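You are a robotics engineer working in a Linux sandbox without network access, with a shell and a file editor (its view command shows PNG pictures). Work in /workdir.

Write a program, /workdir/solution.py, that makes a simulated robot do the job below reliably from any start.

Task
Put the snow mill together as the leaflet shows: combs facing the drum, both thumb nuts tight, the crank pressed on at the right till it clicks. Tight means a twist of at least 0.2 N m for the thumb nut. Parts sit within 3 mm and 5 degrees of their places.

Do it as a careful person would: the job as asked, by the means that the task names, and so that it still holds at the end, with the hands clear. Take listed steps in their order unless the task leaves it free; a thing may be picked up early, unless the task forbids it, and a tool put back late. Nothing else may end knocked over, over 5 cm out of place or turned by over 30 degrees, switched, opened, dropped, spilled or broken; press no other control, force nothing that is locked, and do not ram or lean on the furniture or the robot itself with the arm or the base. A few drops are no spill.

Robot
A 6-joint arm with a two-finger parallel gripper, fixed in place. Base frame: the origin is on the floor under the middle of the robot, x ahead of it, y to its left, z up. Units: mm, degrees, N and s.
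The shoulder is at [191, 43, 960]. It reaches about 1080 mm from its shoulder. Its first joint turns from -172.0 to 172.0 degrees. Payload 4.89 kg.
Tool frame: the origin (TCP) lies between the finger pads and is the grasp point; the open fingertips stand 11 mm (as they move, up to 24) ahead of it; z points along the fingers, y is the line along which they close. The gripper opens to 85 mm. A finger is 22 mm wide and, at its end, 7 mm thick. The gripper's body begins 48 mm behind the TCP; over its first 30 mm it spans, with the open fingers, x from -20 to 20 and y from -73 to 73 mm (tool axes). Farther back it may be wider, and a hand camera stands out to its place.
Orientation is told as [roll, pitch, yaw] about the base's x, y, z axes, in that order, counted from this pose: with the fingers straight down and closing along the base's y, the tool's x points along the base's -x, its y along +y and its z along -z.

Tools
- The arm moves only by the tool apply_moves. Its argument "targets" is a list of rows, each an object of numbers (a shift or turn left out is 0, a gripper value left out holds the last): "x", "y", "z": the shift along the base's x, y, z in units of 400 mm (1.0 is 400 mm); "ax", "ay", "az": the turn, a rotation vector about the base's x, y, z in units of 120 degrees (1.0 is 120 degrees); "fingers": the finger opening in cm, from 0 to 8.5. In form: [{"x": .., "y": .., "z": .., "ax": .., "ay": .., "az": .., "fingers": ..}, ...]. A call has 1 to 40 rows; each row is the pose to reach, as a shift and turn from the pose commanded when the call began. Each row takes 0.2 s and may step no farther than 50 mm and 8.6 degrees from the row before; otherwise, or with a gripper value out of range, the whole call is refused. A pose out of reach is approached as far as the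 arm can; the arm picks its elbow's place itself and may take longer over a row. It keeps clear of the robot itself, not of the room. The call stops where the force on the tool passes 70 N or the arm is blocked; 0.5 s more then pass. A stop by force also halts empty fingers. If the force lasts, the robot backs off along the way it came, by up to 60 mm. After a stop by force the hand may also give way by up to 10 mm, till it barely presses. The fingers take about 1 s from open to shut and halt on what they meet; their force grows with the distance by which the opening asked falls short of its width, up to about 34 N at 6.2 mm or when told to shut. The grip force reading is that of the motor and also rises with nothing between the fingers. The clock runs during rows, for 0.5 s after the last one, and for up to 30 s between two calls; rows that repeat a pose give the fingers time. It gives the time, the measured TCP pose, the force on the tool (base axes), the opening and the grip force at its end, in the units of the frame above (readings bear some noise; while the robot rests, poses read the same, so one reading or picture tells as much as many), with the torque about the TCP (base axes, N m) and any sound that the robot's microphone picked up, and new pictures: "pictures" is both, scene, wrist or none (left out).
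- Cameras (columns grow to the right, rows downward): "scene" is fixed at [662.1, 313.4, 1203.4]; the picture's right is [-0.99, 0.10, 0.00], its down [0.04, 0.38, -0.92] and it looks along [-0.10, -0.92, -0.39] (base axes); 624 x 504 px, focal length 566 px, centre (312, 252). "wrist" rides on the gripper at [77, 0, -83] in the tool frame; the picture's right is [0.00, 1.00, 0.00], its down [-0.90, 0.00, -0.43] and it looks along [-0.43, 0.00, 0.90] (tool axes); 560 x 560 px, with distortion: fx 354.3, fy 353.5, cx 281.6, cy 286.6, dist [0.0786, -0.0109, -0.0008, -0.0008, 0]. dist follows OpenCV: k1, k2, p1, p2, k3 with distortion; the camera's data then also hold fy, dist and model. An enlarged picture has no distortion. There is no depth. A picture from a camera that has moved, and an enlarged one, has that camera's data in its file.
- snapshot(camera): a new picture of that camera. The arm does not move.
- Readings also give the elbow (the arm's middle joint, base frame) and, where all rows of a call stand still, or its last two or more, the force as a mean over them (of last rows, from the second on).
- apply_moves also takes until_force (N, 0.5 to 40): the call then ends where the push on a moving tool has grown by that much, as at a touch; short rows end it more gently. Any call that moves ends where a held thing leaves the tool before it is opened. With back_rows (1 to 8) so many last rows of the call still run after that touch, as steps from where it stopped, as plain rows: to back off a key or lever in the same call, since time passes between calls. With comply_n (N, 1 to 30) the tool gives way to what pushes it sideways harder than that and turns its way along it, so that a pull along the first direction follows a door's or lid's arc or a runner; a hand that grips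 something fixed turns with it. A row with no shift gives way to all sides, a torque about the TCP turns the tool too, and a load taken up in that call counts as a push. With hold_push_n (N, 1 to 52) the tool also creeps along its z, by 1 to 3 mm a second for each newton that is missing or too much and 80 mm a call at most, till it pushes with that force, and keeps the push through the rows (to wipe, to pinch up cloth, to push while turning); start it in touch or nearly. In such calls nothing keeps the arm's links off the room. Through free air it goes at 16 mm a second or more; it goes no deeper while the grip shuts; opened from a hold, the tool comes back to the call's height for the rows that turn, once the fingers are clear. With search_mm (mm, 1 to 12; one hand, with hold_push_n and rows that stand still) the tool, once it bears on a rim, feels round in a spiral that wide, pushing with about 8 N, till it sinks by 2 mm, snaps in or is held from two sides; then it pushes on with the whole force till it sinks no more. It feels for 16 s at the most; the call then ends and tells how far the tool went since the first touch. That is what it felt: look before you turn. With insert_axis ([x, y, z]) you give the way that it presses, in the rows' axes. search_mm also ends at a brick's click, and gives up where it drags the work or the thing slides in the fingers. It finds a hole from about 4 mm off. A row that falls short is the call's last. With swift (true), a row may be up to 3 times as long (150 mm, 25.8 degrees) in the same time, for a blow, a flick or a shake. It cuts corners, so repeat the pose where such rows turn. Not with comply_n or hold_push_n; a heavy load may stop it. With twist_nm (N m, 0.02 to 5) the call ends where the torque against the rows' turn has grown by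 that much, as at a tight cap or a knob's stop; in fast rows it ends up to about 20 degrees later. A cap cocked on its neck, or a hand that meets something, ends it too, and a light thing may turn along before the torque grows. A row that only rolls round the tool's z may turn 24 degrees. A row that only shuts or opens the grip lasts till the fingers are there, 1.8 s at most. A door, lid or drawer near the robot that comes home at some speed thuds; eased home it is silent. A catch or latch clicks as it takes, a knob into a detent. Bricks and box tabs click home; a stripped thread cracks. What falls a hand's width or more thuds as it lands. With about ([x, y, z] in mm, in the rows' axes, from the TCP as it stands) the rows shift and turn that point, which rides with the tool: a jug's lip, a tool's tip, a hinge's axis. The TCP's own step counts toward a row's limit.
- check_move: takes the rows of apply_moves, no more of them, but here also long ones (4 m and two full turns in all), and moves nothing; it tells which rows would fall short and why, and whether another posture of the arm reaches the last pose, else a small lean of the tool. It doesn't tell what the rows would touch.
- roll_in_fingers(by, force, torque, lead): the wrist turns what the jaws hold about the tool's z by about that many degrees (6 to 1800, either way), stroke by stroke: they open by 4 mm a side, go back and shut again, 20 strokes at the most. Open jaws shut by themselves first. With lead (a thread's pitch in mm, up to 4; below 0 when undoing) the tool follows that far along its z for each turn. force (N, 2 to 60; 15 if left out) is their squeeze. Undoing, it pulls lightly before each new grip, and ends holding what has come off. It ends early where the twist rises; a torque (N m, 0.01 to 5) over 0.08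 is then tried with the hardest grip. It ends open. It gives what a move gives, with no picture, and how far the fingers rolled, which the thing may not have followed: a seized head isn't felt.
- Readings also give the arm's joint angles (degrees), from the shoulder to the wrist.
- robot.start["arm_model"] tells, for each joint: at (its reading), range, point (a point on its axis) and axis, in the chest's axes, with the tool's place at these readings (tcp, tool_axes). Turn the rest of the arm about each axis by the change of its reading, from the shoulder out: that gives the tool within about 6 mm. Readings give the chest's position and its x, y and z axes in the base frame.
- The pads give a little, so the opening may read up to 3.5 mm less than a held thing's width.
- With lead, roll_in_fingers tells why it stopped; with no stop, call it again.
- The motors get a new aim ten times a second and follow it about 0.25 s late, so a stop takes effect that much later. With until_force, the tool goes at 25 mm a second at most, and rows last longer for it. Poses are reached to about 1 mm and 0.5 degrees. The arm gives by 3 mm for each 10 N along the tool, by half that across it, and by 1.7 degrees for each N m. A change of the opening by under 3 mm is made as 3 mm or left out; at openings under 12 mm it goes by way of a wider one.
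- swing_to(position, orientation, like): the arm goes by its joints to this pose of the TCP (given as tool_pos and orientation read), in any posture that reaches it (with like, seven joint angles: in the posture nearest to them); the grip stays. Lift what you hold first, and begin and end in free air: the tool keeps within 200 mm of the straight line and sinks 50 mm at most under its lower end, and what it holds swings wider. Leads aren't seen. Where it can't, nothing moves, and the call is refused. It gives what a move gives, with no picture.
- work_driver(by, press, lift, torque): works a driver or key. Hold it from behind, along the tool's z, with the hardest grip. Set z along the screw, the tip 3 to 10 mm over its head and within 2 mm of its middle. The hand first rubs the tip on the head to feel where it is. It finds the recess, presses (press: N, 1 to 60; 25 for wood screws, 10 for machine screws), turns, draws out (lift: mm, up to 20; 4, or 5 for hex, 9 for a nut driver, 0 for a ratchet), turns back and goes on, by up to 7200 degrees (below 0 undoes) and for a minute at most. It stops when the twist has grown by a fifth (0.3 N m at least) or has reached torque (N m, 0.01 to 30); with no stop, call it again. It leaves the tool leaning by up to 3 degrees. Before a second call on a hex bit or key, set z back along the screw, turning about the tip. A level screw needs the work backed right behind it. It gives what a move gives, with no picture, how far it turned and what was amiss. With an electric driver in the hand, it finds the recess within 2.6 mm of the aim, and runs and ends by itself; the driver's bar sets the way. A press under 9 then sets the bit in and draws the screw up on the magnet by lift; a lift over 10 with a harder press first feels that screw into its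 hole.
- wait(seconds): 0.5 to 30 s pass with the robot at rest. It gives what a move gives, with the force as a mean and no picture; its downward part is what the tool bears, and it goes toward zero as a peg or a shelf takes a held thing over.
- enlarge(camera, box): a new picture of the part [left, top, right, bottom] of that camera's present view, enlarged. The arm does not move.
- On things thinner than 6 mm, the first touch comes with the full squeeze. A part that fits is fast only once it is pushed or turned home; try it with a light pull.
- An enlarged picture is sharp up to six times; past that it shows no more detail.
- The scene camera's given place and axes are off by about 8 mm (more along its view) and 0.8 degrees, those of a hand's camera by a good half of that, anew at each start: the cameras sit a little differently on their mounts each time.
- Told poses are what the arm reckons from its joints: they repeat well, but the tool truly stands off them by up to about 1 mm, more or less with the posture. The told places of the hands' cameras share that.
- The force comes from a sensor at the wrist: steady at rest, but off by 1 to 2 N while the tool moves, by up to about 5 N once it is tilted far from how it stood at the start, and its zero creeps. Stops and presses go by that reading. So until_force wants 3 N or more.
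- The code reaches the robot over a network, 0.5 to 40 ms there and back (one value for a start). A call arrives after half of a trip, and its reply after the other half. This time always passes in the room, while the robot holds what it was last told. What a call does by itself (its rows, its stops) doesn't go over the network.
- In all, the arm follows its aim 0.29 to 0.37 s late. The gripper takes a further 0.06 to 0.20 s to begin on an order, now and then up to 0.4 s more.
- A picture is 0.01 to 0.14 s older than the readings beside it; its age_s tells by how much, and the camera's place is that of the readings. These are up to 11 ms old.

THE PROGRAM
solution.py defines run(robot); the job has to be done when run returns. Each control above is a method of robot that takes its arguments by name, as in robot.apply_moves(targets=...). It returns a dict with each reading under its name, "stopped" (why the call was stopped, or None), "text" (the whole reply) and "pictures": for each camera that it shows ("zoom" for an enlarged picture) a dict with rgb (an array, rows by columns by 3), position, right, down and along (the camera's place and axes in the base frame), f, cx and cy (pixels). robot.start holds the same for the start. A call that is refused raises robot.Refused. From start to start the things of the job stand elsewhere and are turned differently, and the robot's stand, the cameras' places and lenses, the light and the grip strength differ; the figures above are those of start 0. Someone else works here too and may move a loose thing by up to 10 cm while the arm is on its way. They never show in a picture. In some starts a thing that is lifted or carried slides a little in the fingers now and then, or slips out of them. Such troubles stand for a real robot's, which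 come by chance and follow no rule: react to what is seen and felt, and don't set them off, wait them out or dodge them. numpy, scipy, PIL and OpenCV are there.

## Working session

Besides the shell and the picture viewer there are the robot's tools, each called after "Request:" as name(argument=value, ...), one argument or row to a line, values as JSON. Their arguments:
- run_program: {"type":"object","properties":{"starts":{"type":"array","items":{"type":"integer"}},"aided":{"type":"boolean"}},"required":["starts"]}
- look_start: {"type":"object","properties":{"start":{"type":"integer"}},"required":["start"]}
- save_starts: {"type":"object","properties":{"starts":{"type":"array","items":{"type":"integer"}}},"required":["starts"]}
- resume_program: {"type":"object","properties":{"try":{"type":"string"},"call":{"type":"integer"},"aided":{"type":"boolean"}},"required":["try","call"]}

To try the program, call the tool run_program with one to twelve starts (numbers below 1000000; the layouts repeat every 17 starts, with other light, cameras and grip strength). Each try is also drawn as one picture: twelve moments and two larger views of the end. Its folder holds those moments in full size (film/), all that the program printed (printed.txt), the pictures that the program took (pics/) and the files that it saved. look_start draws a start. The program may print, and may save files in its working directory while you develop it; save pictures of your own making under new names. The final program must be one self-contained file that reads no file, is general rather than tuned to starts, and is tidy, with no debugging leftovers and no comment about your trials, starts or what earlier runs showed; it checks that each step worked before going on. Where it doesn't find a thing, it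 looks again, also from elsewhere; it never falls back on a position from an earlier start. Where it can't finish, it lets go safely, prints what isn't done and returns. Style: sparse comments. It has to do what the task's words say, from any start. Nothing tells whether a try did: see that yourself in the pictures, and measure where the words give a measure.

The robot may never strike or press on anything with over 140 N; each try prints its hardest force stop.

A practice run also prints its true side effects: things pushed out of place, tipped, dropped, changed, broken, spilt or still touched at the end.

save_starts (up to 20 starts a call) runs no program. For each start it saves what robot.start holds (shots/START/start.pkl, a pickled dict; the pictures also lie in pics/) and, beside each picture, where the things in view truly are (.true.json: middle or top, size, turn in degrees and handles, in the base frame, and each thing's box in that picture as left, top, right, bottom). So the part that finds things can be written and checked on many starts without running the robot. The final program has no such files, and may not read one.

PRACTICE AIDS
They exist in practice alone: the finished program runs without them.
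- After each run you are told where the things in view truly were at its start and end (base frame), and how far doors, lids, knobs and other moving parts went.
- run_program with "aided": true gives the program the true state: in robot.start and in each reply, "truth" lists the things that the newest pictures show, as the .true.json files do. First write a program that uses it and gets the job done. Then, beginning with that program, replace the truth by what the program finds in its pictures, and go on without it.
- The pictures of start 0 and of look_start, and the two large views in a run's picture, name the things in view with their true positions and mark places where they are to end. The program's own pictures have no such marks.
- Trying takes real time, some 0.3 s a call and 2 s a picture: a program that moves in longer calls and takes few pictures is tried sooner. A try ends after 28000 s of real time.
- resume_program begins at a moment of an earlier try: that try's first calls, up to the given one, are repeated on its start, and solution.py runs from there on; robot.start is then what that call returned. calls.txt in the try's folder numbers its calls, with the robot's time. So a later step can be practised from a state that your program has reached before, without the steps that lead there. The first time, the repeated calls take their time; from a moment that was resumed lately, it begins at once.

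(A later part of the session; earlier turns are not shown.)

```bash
                                   parts=[(p.kind.name, p.pose, p.seated) for p in self.parts]))
        print("  == step", len(_LOG["states"]) - 1, "call", _LOG["calls"], "view", len(_LOG["views"]))
    return _attempt(self, step, *a)
Job.attempt = _nattempt
E
cat > dev/resume.py <<'E'
# resume.py RUN FIRST [LAST]: builds a solution.py that goes on from the start of step FIRST of that run
from common import *
import subprocess
L=pickle.load(open(rundir(sys.argv[1])+'/log.pkl','rb')); k=int(sys.argv[2]); last=int(sys.argv[3]) if len(sys.argv)>3 else 99
st=L['states'][k]; s=int(sys.argv[1].split('start')[1]); w=pickle.load(open(f'/workdir/shots/{s%17}/start.pkl','rb'))['pictures']['wrist']
r=lambda a:'np.array(%s)'%np.asarray(a).tolist()
open('/tmp/res.py','w').write(f'''
def _run(robot):
    robot.start.setdefault("pictures", {{}})["wrist"] = dict(rgb=np.zeros((560, 560, 3)), f={w['f']}, cx={w['cx']}, cy={w['cy']})
    job = Job(robot)
    job.mill, job.leaflet, job.arm.mount, job.ground = {r(st['mill'])}, {r(st['leaflet'])}, {r(st['mount'])}, np.float32({r(st['ground'])})
    job.reserved = [(RUNWAY, job.mill), (CRANK_ROOM, job.mill)]
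    for name, T, seated in [{', '.join('(%r, %s, %r)'%(n,r(T),z) for n,T,z in st['parts'])}]:
        job.parts.append(Part(next(k for k in KINDS if k.name == name), T)); job.parts[-1].seated = seated
    for name, step, *arguments in list(job.steps())[{k}:{last+1}]:
        job.attempt(step, *arguments)
''')
subprocess.run(['/workdir/build.sh','/tmp/res.py']); print('resume at call',st['call'])
E
cat > dev/fake.py <<'E'
# geometry-only stand-in for the robot
from common import *
g=load('a-z'); globals().update(g)
from truth import truth
import os
mills=pickle.load(open('/workdir/dev/mills.pkl','rb'))
NAMES={'snow screen':SCREENS,'snow drawer':DRAWERS,'brass bearing':BEARINGS,'bearing keeper':KEEPERS,'steel comb':COMBS,'toothed drum':DRUMS,'mill hopper':HOPPERS,'hopper lid':LIDS,'thumb nut':NUTS,'mill crank':CRANKS,'drum rest':RESTS}
LEAF={4:(-42,167,2.3),1:(0,209,0),0:(-7,201,-1),2:(-100,137,-8),3:(-58,198,-1),6:(0,209,0),7:(-68,209,0),12:(14,194,-1.5),13:(-101,147,3),15:(72,164,3.7)}
STATES=pickle.load(open('/workdir/dev/states.pkl','rb')) if os.path.exists('/workdir/dev/states.pkl') else {}
def make(s,st=None):
    class R: start=pickle.load(open(f'/workdir/shots/{s%17}/start.pkl','rb'))
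    j=Job(R); st=st or STATES.get(s)
    if st:
        j.mill,j.leaflet=st['mill'],st['leaflet']
        for n,T,z in st['parts']: j.parts.append(Part(next(k for k in KINDS if k.name==n),T)); j.parts[-1].seated=z
    else:
        j.mill=mills[s].copy(); j.mill[2,3]=740
        j.mill=pose(*j.mill[:3,3],heading(j.mill))
        x,y,a=LEAF.get(s,(0,209,0)); j.leaflet=j.mill@pose(x,y,0,a)
        for n,T in truth(s):
            k=NAMES[n]
            if k is CRANKS: T=shifted(T,[0,0,-10.6])@k.lying
            if not any(p.kind is k and gap(p.pose,T)[0]<5 for p in j.parts): j.parts.append(Part(k,T))
        if not any(p.kind is RESTS for p in j.parts):
            for p in list(j.parts):
                if p.kind is DRUMS: j.parts.append(Part(RESTS,raised(p.pose,-33)))
    j.ground=st['ground'] if st else cv2.convexHull(np.float32([carry(inv(j.mill),p.pose[:3,3])[:2] for p in j.parts]))
    j.reserved=[(RUNWAY,j.mill),(CRANK_ROOM,j.mill)]
    return j
def stub(j):
    a=j.arm; n=[0]
    def follow(poses,step=40,turn=7,**k):
        for T in poses: assert j.kin.reaches(T,0),('unreachable',j.kin.solve(T).spare,j.kin.solve(T).roll)
        a.tool=poses[-1]
        if 'twist_nm' in k: n[0]+=1; return n[0]%4<2
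        return True
    def grip(w):
        a.width=min(w,85)
        if w==0 and getattr(j,'want',None): a.width=j.want; j.want=None
    a.follow=follow; a.grip=grip; a.can_pass=lambda p:True; a.rest=lambda *x:None
    j.close_up=lambda *x:None; j.locate=lambda *x:True; j.regard=lambda:None; j.mill_here=lambda:j.mill; j.scene=lambda:None
    pick=j.pick
    def p2(plan): j.want=plan.grasp.width; pick(plan)
    j.pick=p2
    def offset(part,seat,axis=2,move=False): j.inspect(part.kind.model,j.mill@seat,j.things([part]),move); return np.eye(4)
    j.offset=offset
    a.tool=shifted(DOWN,carry(j.mill,[0,-100,300])); a.width=85
    return j
def trial(j,label,first=0):
    import io,contextlib,traceback
    t=time.time(); out=io.StringIO(); ok=True
    with contextlib.redirect_stdout(out):
        try:
            for name,step,*args in list(j.steps())[first:]: j.started=None; step(*args)
        except Exception as e: ok=False; print('FAIL',name,repr(e),[f.name for f in traceback.extract_tb(e.__traceback__)][1:])
    ls=[l for l in out.getvalue().splitlines() if l[0]!=' ' or 'span' in l]
    print(label,round(time.time()-t),'s;','; '.join(l[:200] if 'FAIL' in l else l.split('[')[0].replace('fetch ','')[:22] for l in ls if not(l.startswith('fetch') and float(l.split()[-3])<4)),flush=True)
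    return ok
if __name__=='__main__':
    for s in map(int,sys.argv[1:]): trial(stub(make(s)),s)
E
./build.sh; cd dev; (timeout 500 python fake.py 0 1 2 3 4 5 6 7 8 > /tmp/a.txt 2>&1 & timeout 500 python fake.py 9 10 11 12 13 14 15 16 >/tmp/b.txt 2>&1; wait); cat /tmp/a.txt /tmp/b.txt
```

```text
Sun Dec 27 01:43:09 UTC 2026
1713 solution.py
0 42 s; park comb ; park thumb nut ; park bearing ;   span 160 -150 5.5; park thumb nut ;   span 160 -150 5.5; FAIL crank Failed('no way to bring the crank to the mill') ['press_on', 'fetch']
1 24 s; bearing 4.3 12 35.2;   span 150 -160 5.5;   span 60 -20 5.5; FAIL crank Failed('no way to bring the crank to the mill') ['press_on', 'fetch']
2 28 s; park thumb nut ; park thumb nut ;   span 150 -160 5.5;   span 150 -160 5.5; FAIL crank Failed('no way to bring the crank to the mill') ['press_on', 'fetch']
3 23 s;   span 150 -160 5.5;   span 50 -30 5.5; FAIL crank Failed('no way to bring the crank to the mill') ['press_on', 'fetch']
4 24 s; park thumb nut ; drawer 7.0 0 28; keeper 4.2 12 35.2; hopper 9.3 24 85.0;   span 40 -30 5.5;   span 150 -160 5.5; FAIL crank Failed('no way to bring the crank to the mill') ['press_on', 'fetch']
5 40 s; park thumb nut ; park bearing ; bearing 4.0 12 35.2;   span 150 -160 5.5; FAIL front thumb nut Failed('no way to bring the thumb nut to the mill') ['screw_on', 'fetch']
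6 26 s; park comb ; park thumb nut ; drawer 8.0 0 28; screen 7.8 0 27.2;   span 160 -150 5.5;   span 150 -160 5.5; FAIL crank Failed('no way to bring the crank to the mill') ['press_on', 'fetch']
7 29 s; park thumb nut ; park comb ; park thumb nut ; hopper 5.0 12 85.0;   span 150 -160 5.5;   span 150 -160 5.5; FAIL crank Failed('no way to bring the crank to the mill') ['press_on', 'fetch']
8 28 s; park bearing ; park thumb nut ; keeper 4.0 12 35.2;   span 150 -160 5.5;   span 150 -160 5.5; FAIL crank Failed('no way to bring the crank to the mill') ['press_on', 'fetch']
9 12 s; park thumb nut ; bearing 8.1 24 35.2; park keeper ; FAIL left keeper Failed('no clear way for the hand') ['drop_in', 'fetch', '<genexpr>', 'regrasp', 'park', 'set_down', 'travel']
10 16 s; FAIL drawer Failed('no way to bring the drawer to the mill') ['slide_in', 'fetch']
11 24 s; park thumb nut ; park comb ;   span 150 -160 5.5;   span 160 -150 5.5; FAIL crank Failed('no way to bring the crank to the mill') ['press_on', 'fetch']
12 29 s; park thumb nut ; park comb ; drawer 7.7 0 28; screen 8.3 0 27.2; keeper 4.1 12 35.2; park keeper ;   span 40 -50 5.5;   span 150 -160 5.5; FAIL crank Failed('no way to bring the crank to the mill') ['press_on', 'fetch']
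13 28 s; park thumb nut ; park comb ;   span 160 -150 5.5;   span 120 -100 5.5; FAIL crank Failed('no way to bring the crank to the mill') ['press_on', 'fetch']
14 26 s; park comb ; park thumb nut ; keeper 9.5 24 35.2;   span 150 -160 5.5;   span 150 -160 5.5; FAIL crank Failed('no way to bring the crank to the mill') ['press_on', 'fetch']
15 35 s; park thumb nut ; park thumb nut ; park keeper ;   span 160 -150 5.5;   span 160 -150 5.5; FAIL crank Failed('no way to bring the crank to the mill') ['press_on', 'fetch']
16 9 s; park thumb nut ; FAIL left bearing Failed('no way to bring the bearing to the mill') ['drop_in', 'fetch']
```

```bash
cd /workdir && ls && wc -l src/*.py dev/*.py && cat build.sh && cat src/a_geom.py src/b_models.py
```

```text
build.sh
dev
pics
runs
shots
solution.py
src
start0
v
   177 src/a_geom.py
   114 src/b_models.py
   308 src/c_vision.py
   176 src/d_arm.py
    62 src/d_kinds.py
   264 src/e_bench.py
   278 src/f_hands.py
   265 src/g_job.py
    12 dev/chk.py
    27 dev/common.py
    60 dev/fake.py
    14 dev/fits.py
    69 dev/hooks.py
    28 dev/lay.py
    23 dev/m1.py
    18 dev/m2.py
    10 dev/m3.py
    48 dev/m4.py
    12 dev/m5.py
    13 dev/m6.py
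    83 dev/meas.py
    21 dev/p1.py
    18 dev/p2.py
    18 dev/resume.py
    13 dev/sheet.py
    11 dev/show.py
    25 dev/t1.py
    20 dev/t2.py
    14 dev/t3.py
    10 dev/t4.py
    43 dev/t5.py
    11 dev/t6.py
    17 dev/t7.py
    18 dev/t8.py
    11 dev/tile.py
     7 dev/truth.py
    52 dev/xlib.py
  2370 total
#!/bin/bash
cd /workdir
cat src/[a-z]_*.py > /tmp/sol.py
if [ "$1" != final ]; then cat dev/hooks.py $1 >> /tmp/sol.py; fi
python -m py_compile /tmp/sol.py && cp /tmp/sol.py solution.py && wc -l solution.py
"""Assembles the snow mill. Lengths are in mm, angles in degrees, poses are 4x4 matrices."""
import collections
import functools
import itertools

import cv2
import numpy as np
from scipy import ndimage, optimize
from scipy.spatial.transform import Rotation


# ---------------------------------------------------------------- geometry

def pose(x=0.0, y=0.0, z=0.0, yaw=0.0, pitch=0.0, roll=0.0):
    T = np.eye(4)
    T[:3, :3] = Rotation.from_euler("xyz", [roll, pitch, yaw], degrees=True).as_matrix()
    T[:3, 3] = x, y, z
    return T


def twist(v):
    """Pose from a shift and a rotation vector."""
    T = np.eye(4)
    T[:3, :3] = cv2.Rodrigues(np.radians(np.asarray(v[3:6], float)))[0]
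    T[:3, 3] = v[:3]
    return T


def untwist(T):
    return np.r_[T[:3, 3], Rotation.from_matrix(T[:3, :3]).as_rotvec(degrees=True)]


def inv(T):
    return np.linalg.inv(T)


def carry(T, points):
    return np.asarray(points, float) @ T[:3, :3].T + T[:3, 3]


def shifted(T, shift):
    T = T.copy()
    T[:3, 3] += shift
    return T


def unit(v):
    return v / np.maximum(np.linalg.norm(v, axis=-1, keepdims=True), 1e-9)


def cross(a, b):
    return np.array([a[1] * b[2] - a[2] * b[1], a[2] * b[0] - a[0] * b[2], a[0] * b[1] - a[1] * b[0]])


def wrap(angle):
    return (angle + 180.0) % 360.0 - 180.0


def heading(T):
    return np.degrees(np.arctan2(T[1, 0], T[0, 0]))


def raised(T, height):
    return shifted(T, [0, 0, height])


def gap(A, B):
    """Distance and angle between two poses."""
    v = untwist(inv(A) @ B)
    return np.linalg.norm(v[:3]), np.linalg.norm(v[3:])


class Prism:
    """A convex outline drawn out along an axis. A hollow one is edges only, a clear one hides nothing."""

    def __init__(self, outline, low, high, axis=2, smooth=False, hollow=False, clear=False, weight=1.0):
        self.smooth, self.hollow, self.clear, self.weight = smooth, hollow, clear, weight
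        o = np.array(outline, float)
        after = np.roll(o, -1, 0)
        if np.sum(o[:, 0] * after[:, 1] - o[:, 1] * after[:, 0]) < 0:
            o = o[::-1]
        axes = np.delete(np.eye(3), axis, 0)
        side = unit(np.roll(o, -1, 0) - o)
        low, high = sorted((low, high))
        self.up = np.eye(3)[axis]
        self.sides = np.c_[side[:, 1], -side[:, 0]] @ axes
        self.foot, self.top = o @ axes + self.up * low, o @ axes + self.up * high
        self.corners = np.vstack([self.foot, self.top])
        self.normals = np.vstack([self.sides, self.up, -self.up])
        self.offsets = np.r_[np.sum(self.sides * self.foot, 1), high, -low]

    def edges(self):
        """Each edge's ends, the normals of its faces, and whether it shows in outline only."""
        for k in range(len(self.foot)):
            yield self.top[k], self.top[(k + 1) % len(self.foot)], self.sides[k], self.up, False
            if not self.hollow:
                yield self.foot[k], self.foot[(k + 1) % len(self.foot)], self.sides[k], -self.up, False
                yield self.foot[k], self.top[k], self.sides[k - 1], self.sides[k], self.smooth

    def distance(self, points):
        """A lower bound of each point's distance, negative inside."""
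        return np.max(points @ self.normals.T - self.offsets, axis=1)


def box(x0, x1, y0, y1, z0, z1, **kind):
    return Prism([(x0, y0), (x1, y0), (x1, y1), (x0, y1)], z0, z1, **kind)


def rod(radius, low, high, at=(0, 0), axis=2, **kind):
    a = np.arange(24) * np.pi / 12
    return Prism(np.c_[np.cos(a), np.sin(a)] * radius * 1.005 + at, low, high, axis, smooth=True, **kind)


def bevelled(x0, x1, y0, y1, c):
    return [(x0 + c, y0), (x1 - c, y0), (x1, y0 + c), (x1, y1 - c),
            (x1 - c, y1), (x0 + c, y1), (x0, y1 - c), (x0, y0 + c)]


class Model:
    """A union of prisms, with points sampled along its edges."""

    def __init__(self, prisms, step=2.0):
        self.solids = [p for p in prisms if not p.hollow]
        self.corners = np.vstack([p.corners for p in prisms])
        self.low, self.high = self.corners.min(0), self.corners.max(0)
        self.middle = (self.low + self.high) / 2
        self.radius = np.linalg.norm(self.corners - self.middle, axis=1).max()
        rows = []
        for prism in prisms:
            for a, b, n1, n2, soft in prism.edges():
                length = np.linalg.norm(b - a)
                count = max(1, int(length / step))
                at = (np.arange(count)[:, None] + 0.5) / count
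                rest = np.r_[(b - a) / length, n1, n2, soft, prism.hollow, prism.weight * length / count]
                rows.append(np.c_[a + at * (b - a), np.tile(rest, (count, 1))])
        rows = np.vstack(rows)
        self.frame = np.vstack([rows[:, :3], self.corners, [s.corners.mean(0) for s in self.solids]])
        p, n1, n2 = rows[:, 0:3], rows[:, 6:9], rows[:, 9:12]
        filled = sum(self.distance(p + 0.2 * unit(d)) < 0 for d in (n1 - n2, n2 - n1, n1 + n2))
        rows = rows[((filled % 2 == 0) | (rows[:, 13] > 0)) & (rows[:, 14] > 0)]
        self.points, self.tangents, self.n1, self.n2 = (rows[:, k:k + 3] for k in (0, 3, 6, 9))
        self.soft, self.weights = rows[:, 12] > 0, rows[:, 14]

    def distance(self, points):
        return np.min([s.distance(points) for s in self.solids], axis=0)

    def nearness(self, points, limit):
        """How near the points come, told up to the limit."""
        points = points[np.all((points > self.low - limit) & (points < self.high + limit), axis=1)]
        return min(limit, self.distance(points).min()) if len(points) else limit

    def hides(self, points, eye, slack=-0.12):
        """Which points are hidden from the eye, both in the model's frame."""
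        hidden = np.zeros(len(points), bool)
        rays, reach = unit(eye - points), np.linalg.norm(eye - points, axis=1)
        for s in (s for s in self.solids if not s.clear):
            rate = rays @ s.normals.T
            t = (s.offsets + slack - points @ s.normals.T) / np.where(np.abs(rate) < 1e-9, 1e-9, rate)
            enter = np.where(rate <= -1e-9, t, 0).max(1)
            leave = np.where(rate > -1e-9, t, np.inf).min(1)
            hidden |= np.maximum(enter, 0) < np.minimum(leave, reach)
        return hidden

    def showing(self, eye):
        """Indices of the edge points that the eye sees."""
        rays = unit(eye - self.points)
        a, b = np.sum(rays * self.n1, 1), np.sum(rays * self.n2, 1)
        index = np.flatnonzero(np.where(self.soft, a * b <= 0, np.maximum(a, b) > 0))
        return index[~self.hides(self.points[index], eye)]


def clearance(a, A, b, B, limit):
    """The room between two placed models, told up to the limit."""
    if np.linalg.norm(carry(A, a.middle) - carry(B, b.middle)) > a.radius + b.radius + limit:
        return limit
    T = inv(B) @ A
    return a.nearness(carry(inv(T), b.frame), b.nearness(carry(T, a.frame), limit))


# ---------------------------------------------------------------- the kit
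# Each part is drawn as it sits in the mill: x to the right, y to the back, z up.

TABLE = 740.0
SIDES = (1, -1)
OPEN = 85.0
STUD = np.array([38.2, 78.4])


def mill_shape():
    parts = [box(-74, 74, -94, 63.8, 0, 5.8, weight=0.5), box(-46.7, 46.7, 44.7, 49.5, 5.8, 72, weight=0.5)]
    for s in SIDES:
        parts += [box(-40.2, 40.2, s * 34, s * 46, 70.7, 120), box(s * 40.2, s * 52.1, -46, 46, 70.7, 84),
                  box(s * 46.7, s * 53.7, -49.5, 49.5, 5.8, 72, weight=0.5),
                  box(s * 25.8, s * 50.7, s * 46, s * 90.5, 109.3, 120, weight=0.4),
                  rod(2.95, 120, 134.6, s * STUD), box(s * 41, s * 46, -62.1, 44.7, 60.7, 66.4, weight=0.5)]
        for t in SIDES:
            parts += [box(s * 40.2, s * 52.1, t * 12.7, t * 46, 84, 120),
                      box(s * 36.2, s * 40.2, t * 24.6, t * 28.4, 70.7, 116.9, weight=0.3)]
    return Model(parts, 2.5)


def block_shape(height, groove_up):
    """A bearing or a keeper: an H that straddles the wall, with a groove for the shaft."""
    def level(outline):
        return [(y, z if groove_up else height - z) for y, z in outline]

    def wing(t, y):
        return [(t * 5.4, 0), (t * (y - 1), 0), (t * y, 1), (t * y, height - 1),
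                (t * (y - 1), height), (t * 5.4, height)]

    floor = height - (5.25 if groove_up else 4.3)
    parts = [Prism(level([(-2.7, 0), (2.7, 0), (2.7, floor), (-2.7, floor)]), -9.6, 9.6, 0)]
    for t in SIDES:
        parts += [Prism(level([(t * 2.7, 0), (t * 5.4, 0), (t * 5.4, floor + 2.6), (t * 2.7, floor)]), -9.6, 9.6, 0),
                  Prism(wing(t, 12.1), -6.6, 6.6, 0)]
        parts += [Prism(wing(t, 16), s * 6.6, s * 9.6, 0) for s in SIDES]
    return Model(parts, 1.0)


def comb_shape():
    tooth = [(2, 0), (17, 0), (17, 19.9), (2, 35.9)]
    return Model([box(-39.5, 39.5, -2, 2, 0, 41), box(-12, 12, -2, 2, 41, 59.9)]
                 + [Prism(tooth, x - 2, x + 2, 0) for x in (-21, -7, 7, 21)], 1.5)


def hopper_shape():
    parts = []
    for s in SIDES:
        parts += [box(-39, 39, s * 36.3, s * 39, 3.4, 49.7), box(s * 36.3, s * 39, -36.3, 36.3, 3.4, 49.7),
                  box(s * 36.3, s * 56.2, -46, 46, 0, 3.4), box(-36.3, 36.3, s * 36.3, s * 46, 0, 3.4),
                  box(s * 25.1, s * 51.2, s * 46, s * 91.3, 0, 3.4), rod(4, 0, 3.4, s * STUD, hollow=True)]
    return Model(parts, 2.5)


def drum_shape():
    return Model([rod(5, -59.4, 77.3, axis=0), rod(11, -35.5, 35.5, axis=0)]
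                 + [rod(16.5, x - 2, x + 2, axis=0, weight=0.15) for x in (-28, -14, 0, 14, 28)], 1.5)


def rest_shape():
    parts = [box(-56, 56, -20, 20, 0, 5)]
    for s in SIDES:
        parts += [box(s * 41.3, s * 51.1, -6.2, 6.2, 5, 28)]
        parts += [box(s * 41.3, s * 51.1, t * 6.2, t * 18, 5, 35) for t in SIDES]
    return Model(parts)


MILL = mill_shape()
BEARING = block_shape(16.0, True)
KEEPER = block_shape(19.4, False)
COMB = comb_shape()
HOPPER = hopper_shape()
DRUM = drum_shape()
REST = rest_shape()
DRAWER = Model([Prism(bevelled(-44, 44, -44, 44, 4), 0, 51.6, smooth=True),
                Prism(bevelled(-41.2, 41.2, -41.2, 41.2, 3), 0, 51.6, hollow=True),
                box(-6, 6, -63.6, -44, 13.3, 44.8, weight=0.6)], 2.5)
SCREEN = Model([box(-44.4, 44.4, -44.4, 44.4, 0, 2.7), box(-19.9, 19.9, -54.5, -44.4, 0, 2.7),
                box(-5.6, 5.6, -68.5, -48.6, 0, 21.7, weight=0.5)], 2.5)
NUT = Model([rod(13.6, 5.8, 19), rod(8, 0, 5.8, weight=0), rod(3.3, 0, 19, hollow=True, weight=2)], 1.0)
LID = Model([box(-41, 41, -41, 41, 8.4, 11), box(-35, 35, -35, 35, 0, 8.4, weight=0.3),
             rod(10.8, 11, 31.5, weight=0.5)], 2.5)
CRANK = Model([rod(11, 0, 23, axis=0), box(17.1, 22.1, 0, 71.8, -6.8, 6.8),
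               rod(10.9, 29, 56.5, (64.6, 0), 0, weight=0.4), rod(6.5, 22.1, 59.5, (64.6, 0), 0, weight=0)], 1.5)
LEAFLET = Model([Prism([(0, 0), (164.5, 262.5), (165.5, 262), (1, -0.5)], -209.5, 209.5, 0)], 6.0)


def fingertip(width):
    """How far the fingertips stand ahead of the TCP at this opening."""
    return np.sqrt(57.15 ** 2 - (width / 2 - 5.25) ** 2) - 32.9


@functools.lru_cache(maxsize=None)
def gripper_shape(width):
    y, tip = width / 2, fingertip(width)
    elbow = (58 + 0.14 * width, -68 - 0.27 * width)
    pad = [(-11, tip - 37.5), (11, tip - 37.5), (11, tip - 2.7), (8.5, tip), (-8.5, tip), (-11, tip - 2.7)]
    parts = [box(-20, 20, -42, 42, -100, -48, weight=0), rod(39, -200, -100, weight=0),
             box(-58, -30, -15, 15, -126, -81, weight=0),
             Prism([(38, -135), (98, -116), (88, -82), (64, -93), (38, -118)], -15, 15, 1, weight=0, clear=True)]
    for s in SIDES:
        link = [(y - 1, tip - 37.5), (y + 16, tip - 36), (y + 33, tip - 46), (elbow[0] + 6, elbow[1]),
                (elbow[0], elbow[1] - 8), (8, -80)]
        parts += [Prism(pad, s * y, s * (y + 6.6), 1),
                  box(-8, 8, s * (y + 6.6), s * (y + 13.5), tip - 38, tip - 6.5, weight=0),
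                  Prism([(s * a, b) for a, b in link], -19.5, 19.5, 0, weight=0)]
    return Model(parts, 3.0)


def gripper(width):
    return gripper_shape(round(min(float(width), OPEN) * 5) / 5)
```

```bash
cd /workdir && cat src/d_arm.py src/d_kinds.py
```

```text
# ---------------------------------------------------------------- the arm

DOWN = pose(pitch=180)
MOUNT = pose(77, 0, -83, pitch=-25.5) @ pose(yaw=90)
MAST_SWING = -106.3  # past this angle of the first joint the forearm meets the robot's own mast

# spare: how far the arm is from full stretch, from full fold and from the mast
Posture = collections.namedtuple("Posture", "swing roll spare spine")


class Failed(Exception):
    """A step did not work out."""


def tilt(tool):
    return np.degrees(np.arccos(np.clip(-tool[2, 2], -1, 1)))


class Kinematics:
    """Closed-form reach of the arm with its elbow up and its wrist down."""

    def __init__(self, start):
        model = start["arm_model"]
        live = [k for k, (low, high) in enumerate(model["range"]) if high > low]
        points, axes = (np.array(model[key])[live] for key in ("point", "axis"))
        self.foot = points[0] + start["chest position"]
        self.offsets = (points - points[0]) @ axes[1]
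        flat = points - self.offsets[:, None] * axes[1]
        self.upper, self.fore = np.linalg.norm(np.diff(flat[1:4], axis=0), axis=1)
        self.wrist = (points[4] - points[5]) @ axes[4]
        self.hand = (model["tcp"] - points[4]) @ axes[5]

    def solve(self, T):
        x, z = T[:3, 0], T[:3, 2]
        knuckle = T[:3, 3] - self.hand * z
        w = knuckle - self.foot
        swing = np.arctan2(w[1], w[0]) - np.arcsin(min(1.0, self.offsets[4] / np.hypot(w[0], w[1])))
        across = np.array([-np.sin(swing), np.cos(swing), 0])
        inward = unit(cross(across, z))
        wrist = knuckle + self.wrist * inward
        span = wrist - self.foot - self.offsets[4] * across
        length = np.linalg.norm(span)
        along = min(self.upper, (length ** 2 + self.upper ** 2 - self.fore ** 2) / (2 * length))
        elbow = (along * span + np.sqrt(self.upper ** 2 - along ** 2) * cross(span, across)) / length
        spine = [self.foot + elbow, self.foot + span, self.foot + span - 25 * across, wrist,
                 wrist + 25 * inward, knuckle, knuckle - 25 * z, knuckle + 100 * z]
        mast = np.radians(MAST_SWING - 0.018 * max(0.0, length - 380))
        spare = np.array([self.upper + self.fore - length, length - 175, (swing - mast) * np.hypot(w[0], w[1])])
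        roll = np.degrees(np.arctan2(cross(inward, x) @ z, inward @ x))
        return Posture(np.degrees(swing), roll, spare, spine)

    def links(self, T):
        """Points along the middle of the forearm and the wrist."""
        spine = np.array(self.solve(T).spine)
        return np.linspace(spine[:-1], spine[1:], 9).reshape(-1, 3)

    def reaches(self, T, spare=2.0):
        posture = self.solve(T)
        return abs(posture.roll) < 170 and posture.spare.min() > spare

    def nearest(self, T):
        """The pose, shifted sideways as far as the arm needs to reach it."""
        for _ in range(8):
            far, near, mast = np.maximum(2.5 - self.solve(T).spare, 0)
            if max(far, near, mast) < 1:
                break
            out = unit((T[:3, 3] - self.foot) * [1, 1, 0])
            T = shifted(T, (near - far) * out + mast * cross([0, 0, 1], out))
        return T

    def split(self, T):
        """A pose as position, lean and heading, which blend without passing the wrist's stop."""
        axis = cross(T[:3, 2], [0, 0, 1])
        lean = unit(axis) * np.degrees(np.arctan2(np.linalg.norm(axis), -T[2, 2]))
        posture = self.solve(T)
        counted = posture.swing - posture.roll
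        return np.r_[T[:3, 3], lean, counted + wrap(heading(twist(np.r_[0, 0, 0, -lean]) @ T @ DOWN) - counted)]

    def line(self, A, B, step=40.0, turn=7.0):
        """Poses after A on the way to B."""
        a, b = self.split(A), self.split(B)
        count = max(1, int(np.ceil(max(np.linalg.norm((b - a)[:3]) / step, np.linalg.norm((b - a)[3:]) / turn))))
        return [twist(v[:6]) @ pose(yaw=v[6]) @ DOWN for v in np.linspace(a, b, count + 1)[1:]]

    def path(self, poses, step, turn=7.0):
        """The poses after the first, with more between them."""
        return [T for A, B in zip(poses, poses[1:]) for T in self.line(A, B, step, turn)]

    def effort(self, T):
        """How awkward a pose is."""
        posture = self.solve(T)
        return tilt(T) / 6 + (posture.roll / 150) ** 2 + max(0.0, 15 - posture.spare.min()) / 10


class Arm:
    """The robot's controls in terms of poses."""

    def __init__(self, robot):
        self.robot, self.kin, self.mount = robot, Kinematics(robot.start), MOUNT
        self.note(robot.start)

    def note(self, reply):
        roll, pitch, yaw = reply["orientation"]
        self.tool = pose(*reply["tool_pos"], yaw, pitch, roll) @ DOWN
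        self.reply, self.width, self.force = reply, reply["width"], np.array(reply["force"])
        return reply

    def rows(self, poses):
        rows, last = [], np.zeros(3)
        for T in poses:
            turn = untwist(T @ inv(self.tool))[3:]
            last = min(turn, turn - 360 * unit(turn), key=lambda v: np.linalg.norm(v - last))
            step = np.r_[(T[:3, 3] - self.tool[:3, 3]) / 400, last / 120]
            rows.append(dict(zip(("x", "y", "z", "ax", "ay", "az"), map(float, step))))
        return rows

    def can_pass(self, poses):
        """Asks the robot whether it can go through these poses, in turn."""
        try:
            rows = self.rows(self.kin.path([self.tool, *poses], 400, 80))
            return not self.robot.check_move(targets=rows).get("would fall short")
        except self.robot.Refused:
            return False

    def follow(self, poses, step=40.0, turn=7.0, **options):
        """Moves through the poses. Tells whether it went all the way."""
        path = self.kin.path([self.tool, *poses], step, turn)
        while path:
            count = 24 if any(gap(self.tool, T)[1] > 160 for T in path[:40]) else 40
            now, path = path[:count], path[count:]
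            if self.note(self.robot.apply_moves(targets=self.rows(now), **options))["stopped"]:
                return False
            if gap(self.tool, now[-1])[0] > 8:
                return False
            if path:
                path[:1] = self.kin.line(self.tool, path[0], 45, 7.5)
        return True

    def go(self, *poses, step=40.0):
        if not self.follow(poses, step):
            raise Failed("the arm stopped short: " + str(self.reply["stopped"] or "out of reach"))

    def feel(self, T, force=6.0, step=1.5):
        """Moves till something pushes back. Tells whether it arrived."""
        return self.follow([T], step, until_force=force)

    def settle(self, T, within=0.25):
        """Works off the play of the joints."""
        for _ in range(4):
            distance, angle = gap(self.tool, T)
            if distance < within and angle < within:
                return
            self.go(T)

    def grip(self, width):
        self.note(self.robot.apply_moves(targets=[{"fingers": float(np.clip(width, 0, OPEN)) / 10}] * 2))

    def rest(self, seconds=0.5):
        self.force = np.array(self.note(self.robot.wait(seconds=seconds))["mean force"])

    def picture(self, points=None):
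        """An enlarged picture of these points, or of all that the hand camera sees."""
        optics = self.robot.start["pictures"]["wrist"]
        size = np.array(optics["rgb"].shape[1::-1])
        corner, side = np.zeros(2), size.min()
        if points is not None:
            local = carry(inv(self.tool @ self.mount), points)
            pixels = local[:, :2] / np.maximum(local[:, 2:], 20) * optics["f"] + [optics["cx"], optics["cy"]]
            low, high = np.clip(pixels.min(0), 0, size), np.clip(pixels.max(0), 0, size)
            side = np.clip((high - low).max() * 1.08 + 12, size.min() / 6, size.min())
            corner = np.clip((low + high - side) / 2, 0, size - side)
        box = [int(v) for v in (*corner, *(corner + side))]
        picture = self.robot.enlarge(camera="wrist", box=box)["pictures"]["zoom"]
        return View(picture, self.tool @ self.mount, self.tool, self.width)


# ---------------------------------------------------------------- parts and grasps

# hold: the part's pose in the tool frame
Grasp = collections.namedtuple("Grasp", "hold width cost")


def turns(step, axis="yaw"):
    return [pose(**{axis: angle}) for angle in range(0, 360, step)]


def pinch(at, width, depths, yaw=0.0, leans=(0, 12, 24, 36), cost=0.0, flipped=0.0):
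    """Grasps from above that close along y turned by yaw, the fingertips so deep past the given point."""
    return [Grasp(inv(pose(*at, yaw + flip) @ pose(pitch=lean) @ DOWN @ pose(z=depth - fingertip(width))), width,
                  cost + extra + 1.5 * rank)
            for rank, depth in enumerate(depths) for flip, extra in ((0, 0), (180, flipped))
            for lean in sorted({*leans, *(-a for a in leans)})]


class Kind:
    """A sort of part. Twins are the turns that leave it the same, mimics those that nearly do.
    Its mark is the piece that tells it from look-alikes, by its colour or by its outline beside the body."""

    def __init__(self, name, model, count, grasps=(), twins=(np.eye(4),), mimics=(), period=360,
                 lying=np.eye(4), mark=None, body=None, colour=None, sure=0.4):
        self.name, self.model, self.count, self.grasps = name, model, count, grasps
        self.twins, self.mimics, self.period, self.lying = twins, mimics, period, lying
        self.mark, self.body, self.colour, self.sure = mark or model, body, colour, sure


class Part:
    def __init__(self, kind, T):
        self.kind, self.pose, self.seated = kind, T, False


HOPPERS = Kind("hopper", HOPPER, 1, pinch((0, 0, 40), 78, [8], 90) + pinch((0, 0, 40), 78, [8], cost=1),
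               turns(180), period=180, sure=0.5)
LIDS = Kind("lid", LID, 1, [g for yaw in range(0, 90, 15) for g in pinch((0, 0, 22), 21.6, [6], yaw)],
            turns(90), period=90, mark=Model(LID.solids[2:]), colour=dark, sure=0.62)
DRAWERS = Kind("drawer", DRAWER, 1,
               pinch((0, -57.5, 33), 12, [12, 6], -90, flipped=7) + pinch((0, -63, 36), 12, [6], -90, cost=3, flipped=7)
               + [g for yaw in (90, 180, 270)
                  for g in pinch(carry(pose(yaw=yaw), (0, -42.6, 45)), 2.8, [9], yaw, (0, 15, 30), 12)],
               mimics=turns(90)[1:], mark=Model(DRAWER.solids[1:]), body=Model(DRAWER.solids[:1]), sure=0.55)
SCREENS = Kind("screen", SCREEN, 1, pinch((0, -58.5, 13), 11.2, [8, 5], -90, flipped=7), mimics=turns(90)[1:],
               mark=Model(SCREEN.solids[2:]), colour=dark, sure=0.55)
RESTS = Kind("drum rest", REST, 1, twins=turns(180), period=180, sure=0.42)
DRUMS = Kind("drum", DRUM, 1, pinch((0, 0, 0), 71, [-5.7], 90, [0]), turns(12, "roll"), turns(180)[1:],
             lying=pose(z=17), mark=Model([rod(5, 59, 77, axis=0)]), colour=brassy, sure=0.3)
CRANKS = Kind("crank", CRANK, 1,
              pinch((11.3, 30.6, 0), 82.8, [6], 180, [0], flipped=20)
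              + pinch((3.5, 0, 0), 22, [5], 180, (0, 10), 12) + pinch((19.6, 32, 0), 5, [5], 90, (0, 12), 12),
              lying=pose(0, 0, 10.6, 0, -2.35, -1.1), mark=Model(CRANK.solids[2:3]), colour=dark, sure=0.44)
COMBS = Kind("comb", COMB, 2, pinch((0, 0, 55), 4, [4, 1], 0, (0, 10, 20)), mimics=turns(180)[1:], sure=0.4)
NUTS = Kind("thumb nut", NUT, 2, pinch((0, 0, 15), 27.2, [4], 0, (0, 4, 8, 16, 30)), turns(15), period=8,
            colour=brassy, sure=0.58)
BEARINGS = Kind("bearing", BEARING, 2, pinch((0, 0, 9), 19.2, [4, 1], 90) + pinch((0, 0, 9), 32, [4, 1], cost=5),
                turns(180), period=180, colour=brassy, sure=0.42)
KEEPERS = Kind("keeper", KEEPER, 2, pinch((0, 0, 15), 19.2, [2, 0], 90) + pinch((0, 0, 15), 32, [4], cost=5),
               turns(180), period=180, colour=dark, sure=0.38)
KINDS = HOPPERS, LIDS, DRAWERS, SCREENS, RESTS, DRUMS, CRANKS, COMBS, NUTS, BEARINGS, KEEPERS
```

```bash
cd /workdir && cat src/e_bench.py
```

```text
# ---------------------------------------------------------------- the bench

class Bench:
    """What stands where, and how to move and look around without touching it."""

    def __init__(self, robot):
        self.robot, self.arm = robot, Arm(robot)
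        self.kin = self.arm.kin
        self.mill = self.leaflet = self.held = self.hold = None
        self.parts = []

    def things(self, without=()):
        fixed = [(MILL, self.mill), (LEAFLET, self.leaflet)]
        loose = [(p.kind.model, p.pose) for p in self.parts if p is not self.held and p not in without]
        return [(model, T) for model, T in fixed + loose if T is not None]

    def table(self):
        return TABLE if self.mill is None else self.mill[2, 3]

    def load(self):
        return [(self.held.kind.model, self.hold)] if self.held else []

    def room(self, tool, width, things, load=(), limit=12.0):
        """The least room around the hand, its load and the arm's links."""
        balls, least = self.kin.links(tool), limit
        for model, T in [(gripper(width), tool)] + [(model, tool @ hold) for model, hold in load]:
            for other, O in things:
                least = clearance(model, T, other, O, least)
        for other, O in things:
            least = other.nearness(carry(inv(O), balls), least + 50) - 50
        return min(least, balls[:, 2].min() - self.table() - 50)

    def height(self, tool, width, load=()):
        """How far the hand and its load are over the table."""
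        return min(carry(tool @ hold, model.corners)[:, 2].min()
                   for model, hold in [(gripper(width), np.eye(4)), *load]) - self.table()

    def routes(self, goal):
        """Ways to the goal, straight or over the top, those that keep well clear of everything first."""
        def room(T):
            return min(self.room(T, self.arm.width, things, load), self.height(T, self.arm.width, load))

        start, things, load, tight = self.arm.tool, self.things(), self.load(), []
        ends = [(T, room(T)) for T in (start, goal)]
        for rise in (None, 0, 40, 80, 130, 190, 260):
            top = max(start[2, 3], goal[2, 3]) + (rise or 0)
            stops = [start, goal] if rise is None else [
                start, *(shifted(T, [0, 0, top - T[2, 3]]) for T in (start, goal)), goal]
            legs = [[self.kin.nearest(T) for T in self.kin.line(A, B, 13, 5)]
                    for A, B in zip(stops, stops[1:]) if sum(gap(A, B)) > 0.5]
            spare = 12.0
            for T in itertools.chain(*legs):
                free = room(T) if self.kin.reaches(T, 0) else 0
                if not any(free > own - 1 and np.hypot(*(T - E)[:2, 3]) < 10 and gap(T, E)[1] < 3 for E, own in ends):
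                    spare = min(spare, free)
                if spare < 1.5:
                    break
            path = [T for leg in legs for T in leg[:-1][2::3] + leg[-1:]] or [goal]
            if spare > 11.9:
                yield path
            elif spare >= 1.5:
                tight.append((spare, path))
        yield from (path for _, path in sorted(tight, key=lambda t: -t[0]))

    def travel(self, goal):
        for path in self.routes(goal):
            if self.arm.can_pass(path):
                return self.arm.go(*path, step=44)
        raise Failed("no clear way for the hand")

    def outlooks(self, point, distance, slant=0.0):
        """Tool poses from which the hand camera sees this point, the best first."""
        now, options = self.kin.split(self.arm.tool), []
        for lean, yaw, share in itertools.product((25.5, 13, 0, -15), range(0, 360, 15), (1.0, 0.8)):
            turned = pose(yaw=yaw, pitch=lean) @ DOWN
            T = shifted(turned, point - carry(turned @ self.arm.mount, [0, 0, distance * share]))
            if self.kin.reaches(T, 6) and np.hypot(*(T[:3, 3] - self.kin.foot)[:2]) > 430:
                cost = abs(25.5 - lean - slant) * 6 + abs(self.kin.split(T)[6] - now[6]) * 0.3 + (1 - share) * 400
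                options.append((cost, T))
        things = self.things()
        for _, T in sorted(options, key=lambda o: o[0]):
            if self.room(T, self.arm.width, things, self.load(), 25) >= 25:
                yield T

    def look_at(self, point, reach, distance, slant=0.0):
        """A picture of the table within reach of a point, or None if the arm cannot get one."""
        for T in itertools.islice(self.outlooks(point, distance, slant), 4):
            try:
                self.travel(T)
            except Failed:
                continue
            return self.picture(point + reach * np.array([[1, 0, 0], [-1, 0, 0], [0, 1, 0], [0, -1, 0]])
                                @ pose(yaw=heading(T))[:3, :3].T)
        return None

    def picture(self, points=None):
        self.arm.rest()
        return self.arm.picture(points)

    def close_up(self, model, T, margin=10.0):
        return self.picture(carry(T, list(itertools.product(*zip(model.low - margin, model.high + margin)))))

    def in_sight(self, model, T, others, tool):
        """The length of a model's edges that the hand camera would see from this pose."""
        camera = tool @ self.arm.mount
        index = model.showing(carry(inv(T), camera[:3, 3]))
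        points = carry(T, model.points[index])
        local = carry(inv(camera), points)
        seen = np.abs(local[:, :2]).max(1) < 0.7 * local[:, 2]
        for other, O in [*others, (gripper(self.arm.width), tool)]:
            seen[seen] = ~other.hides(carry(inv(O), points[seen]), carry(inv(O), camera[:3, 3]), 0.2)
        return model.weights[index][seen].sum()

    def inspect(self, model, T, others, move=False):
        """A close picture of a placed model, from elsewhere if too little of it shows from here."""
        if move or self.in_sight(model, T, others, self.arm.tool) < 70:
            tools = [U for slant in (0, 35)
                     for U in itertools.islice(self.outlooks(carry(T, model.middle), 210, slant), 24)
                     if gap(U, self.arm.tool)[1] > 25]
            if tools:
                self.travel(max(tools, key=lambda U: self.in_sight(model, T, others, U)))
        return self.close_up(model, T)

    def scene(self):
        picture = self.robot.snapshot(camera="scene")["pictures"]["scene"]
        camera = pose(*picture["position"])
        camera[:3, :3] = np.c_[picture["right"], picture["down"], picture["along"]]
        return View(picture, camera)

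    def spot_mill(self, view):
        """The mill's rough pose from the teal patches of a picture, or None."""
        patches = cv2.morphologyEx(np.uint8(teal(view.rgb)), cv2.MORPH_OPEN, np.ones((5, 5)))
        _, _, stats, centres = cv2.connectedComponentsWithStats(patches)
        spots, found = [], [(0.45, None)]
        for area, centre in zip(stats[1:, 4], centres[1:]):
            ray = view.camera[:3, :3] @ np.r_[(centre - view.centre) / view.f, 1]
            depth = (TABLE + 65 - view.camera[2, 3]) / min(ray[2], -1e-3)
            spot = view.camera[:3, 3] + depth * ray
            if np.hypot(*spot[:2]) < 1150:
                spots.append((area * depth ** 2, *spot[:2]))
        for _, x, y in sorted(spots, reverse=True)[:2]:
            plan = TableMap([view], pose(x, y, TABLE), (-150, 150), (-150, 150))
            for T, flip in itertools.product(plan.find(MILL, np.eye(4), 180, 4), (0, 180)):
                T = T @ pose(yaw=flip)
                T = best_match([view], MILL, T, T @ grid((0, 6, 2), (1, 6, 2), (2, 8, 4), (5, 3, 1.5)), blur=1.5)[0]
                T, support = refine([view], MILL, T, [5, 5, 5, 0.1, 0.1, 3], reaches=(3, 2, 1))
                facing = T[:2, 1] @ T[:2, 3] > 0
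                found.append((support + 0.08 * facing, T))
        return max(found, key=lambda f: f[0])[1]

    def spot_leaflet(self, views):
        T, mill = self.mill @ pose(0, 185), [(MILL, self.mill)]
        outlines = [Outline(view, LEAFLET, T, hand=False, border=-5000) for view in views]
        for search, blur in ((grid((0, 200, 10), (1, 100, 6), (5, 12, 2)), 4), (grid((0, 10, 2), (1, 6, 1), (5, 2, 0.5)), 1)):
            T = (T @ search)[np.argmax(sum(o.match(T @ search, blur) for o in outlines))]
        self.leaflet = refine(views, LEAFLET, T, [4, 4, 1, 0.3, 0.1, 1], mill, (4, 2))[0]

    def find_mill(self):
        """Spots the mill with the room's camera or by looking round, and then from above."""
        while self.kin.solve(self.arm.tool).swing < MAST_SWING + 3:
            axis = pose(*self.kin.foot)
            self.arm.go(axis @ pose(yaw=4) @ inv(axis) @ self.arm.tool)
        points = (carry(pose(yaw=swing), [780, 0, TABLE]) for swing in (-45, -20, -70, 10, 45, 75))
        for view in itertools.chain([self.scene()], (self.look_at(point, 380, 520) for point in points)):
            self.mill = self.spot_mill(view) if view else None
            if self.mill is not None:
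                break
        else:
            raise Failed("the mill is not in sight")
        self.spot_leaflet([view])
        for slant in (0, 15, 25):
            near = self.look_at(carry(self.mill, [0, 0, 60]), 230, 330, slant)
            mill = self.spot_mill(near) if near else None
            if mill is not None:
                self.mill = mill
                return self.spot_leaflet([view, near])

    def calibrate(self):
        arm, views, pads = self.arm, [], []
        facing = self.kin.solve(shifted(DOWN, self.mill[:3, 3]))
        outline = carry(self.mill, list(itertools.product((-55, 55), (-75, 75), (70, 135))))
        for roll, height in ((150, 175), (100, 250), (45, 175), (-45, 175), (-80, 250), (-135, 175)):
            T = shifted(pose(yaw=facing.roll - roll) @ DOWN, carry(self.mill, [0, 0, height]))
            self.travel(self.kin.nearest(T))
            views.append(self.picture(outline))
        self.travel(self.kin.nearest(shifted(arm.tool, self.mill[:3, :3] @ [0, -130, 20])))
        for width in (24, 50, OPEN):
            arm.grip(width)
            tips = itertools.product((-14, 14), (-width / 2 - 12, width / 2 + 12), (-22, 26))
            pads.append(self.picture(carry(arm.tool, list(tips))))
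        mill, mount, support = calibration(views, pads, self.mill, arm.mount)
        print("CAL", untwist(mill), untwist(inv(MOUNT) @ mount), support)
        if support < 0.6:
            raise Failed("the pictures of the mill do not agree")
        self.mill, arm.mount = mill, mount

    def weigh(self, kind, T, views, others, reach=2.0):
        """The pose near T of a part that lies on the table, and how well the pictures bear it out."""
        search = grid((0, reach, 1), (1, reach, 1), (5, 2 + reach, 2))
        T, score = best_match(views, kind.model, T, around(kind.model, T, search), others, 0.8)
        if score < kind.sure / 2:
            return T, score / 2
        T = refine(views, kind.model, T, [1.5, 1.5, 0.3, 0.05, 0.05, 3], others, (1.5, 0.8, 0.4, 0.2))[0]
        score = best_match(views, kind.model, T, T[None], others, 0.5)[1]
        if kind.colour:
            score *= np.interp(kind.colour(*colours(views, kind.mark, T, others)), (0.05, 0.3), (0.5, 1))
        elif kind.body:
            shown = best_match(views, kind.mark, T, T[None], [*others, (kind.body, T)], 0.8)[1]
            score *= np.interp(shown, (0.1, 0.3), (0.5, 1))
        return T, score

    def search(self, views, xs, ys):
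        """Adds the parts still missing that these pictures show on a patch of the table."""
        plan = None
        for kind in KINDS:
            missing = kind.count - sum(p.kind is kind for p in self.parts)
            if not missing:
                continue
            known = self.things()
            if plan is None or kind in (COMBS, NUTS):
                plan = TableMap(views, self.mill, xs, ys, known)
            guesses = plan.find(kind.model, kind.lying, kind.period, 10 + 8 * missing)
            if kind is DRUMS:
                guesses += [p.pose @ pose(z=33) @ flip for p in self.parts if p.kind is RESTS for flip in turns(180)]
            found = [self.weigh(kind, T, views, known) for T in guesses]
            found.sort(key=lambda f: -f[1])
            found += [self.weigh(kind, T @ mimic, views, known, 4) for T, _ in found[:3] for mimic in kind.mimics]
            found.sort(key=lambda f: -f[1])
            print("  search", kind.name, np.array([f[1] for f in found[:5]]), end=" ")
            for T, score in found:
                if score > kind.sure and missing and all(clearance(kind.model, T, *o, 0) > -1 for o in self.things()):
                    self.parts.append(Part(kind, T))
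                    missing -= 1
                    print("%.2f" % score, carry(inv(self.mill) @ T, kind.model.middle)[:2].round(), end=" ")
            print()

    def missing(self):
        return [kind for kind in KINDS if sum(p.kind is kind for p in self.parts) < kind.count]

    def survey(self):
        """Looks over the table, from above and then from other sides, till all parts are found."""
        views = []
        for slant, shift in ((0, 0), (25, 50), (35, -50)):
            for x, y in ((0, -170), (-260, -170), (-260, 60), (0, 70), (240, 60), (240, -170)):
                views.append(self.look_at(carry(self.mill, [x + shift, y, 10]), 190, 340, slant))
            views = [view for view in views if view]
            self.spot_leaflet(views)
            self.search(views, (-450, 420), (-330, 230))
            if not self.missing():
                return

    def find_again(self, point):
        """Looks for missing parts around a point, and then all over the table."""
        views, (x, y, _) = [], carry(inv(self.mill), point)
        for slant, dx, dy in ((0, 0, 0), (25, 0, -40), (0, 70, 30), (0, -70, 30)):
            view = self.look_at(carry(self.mill, [x + dx, y + dy, 10]), 170, 300, slant)
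            views += [view] if view else []
            if len(views) > 1:
                self.search(views, (x - 190, x + 190), (y - 190, y + 190))
                if not self.missing():
                    return
        self.survey()
```

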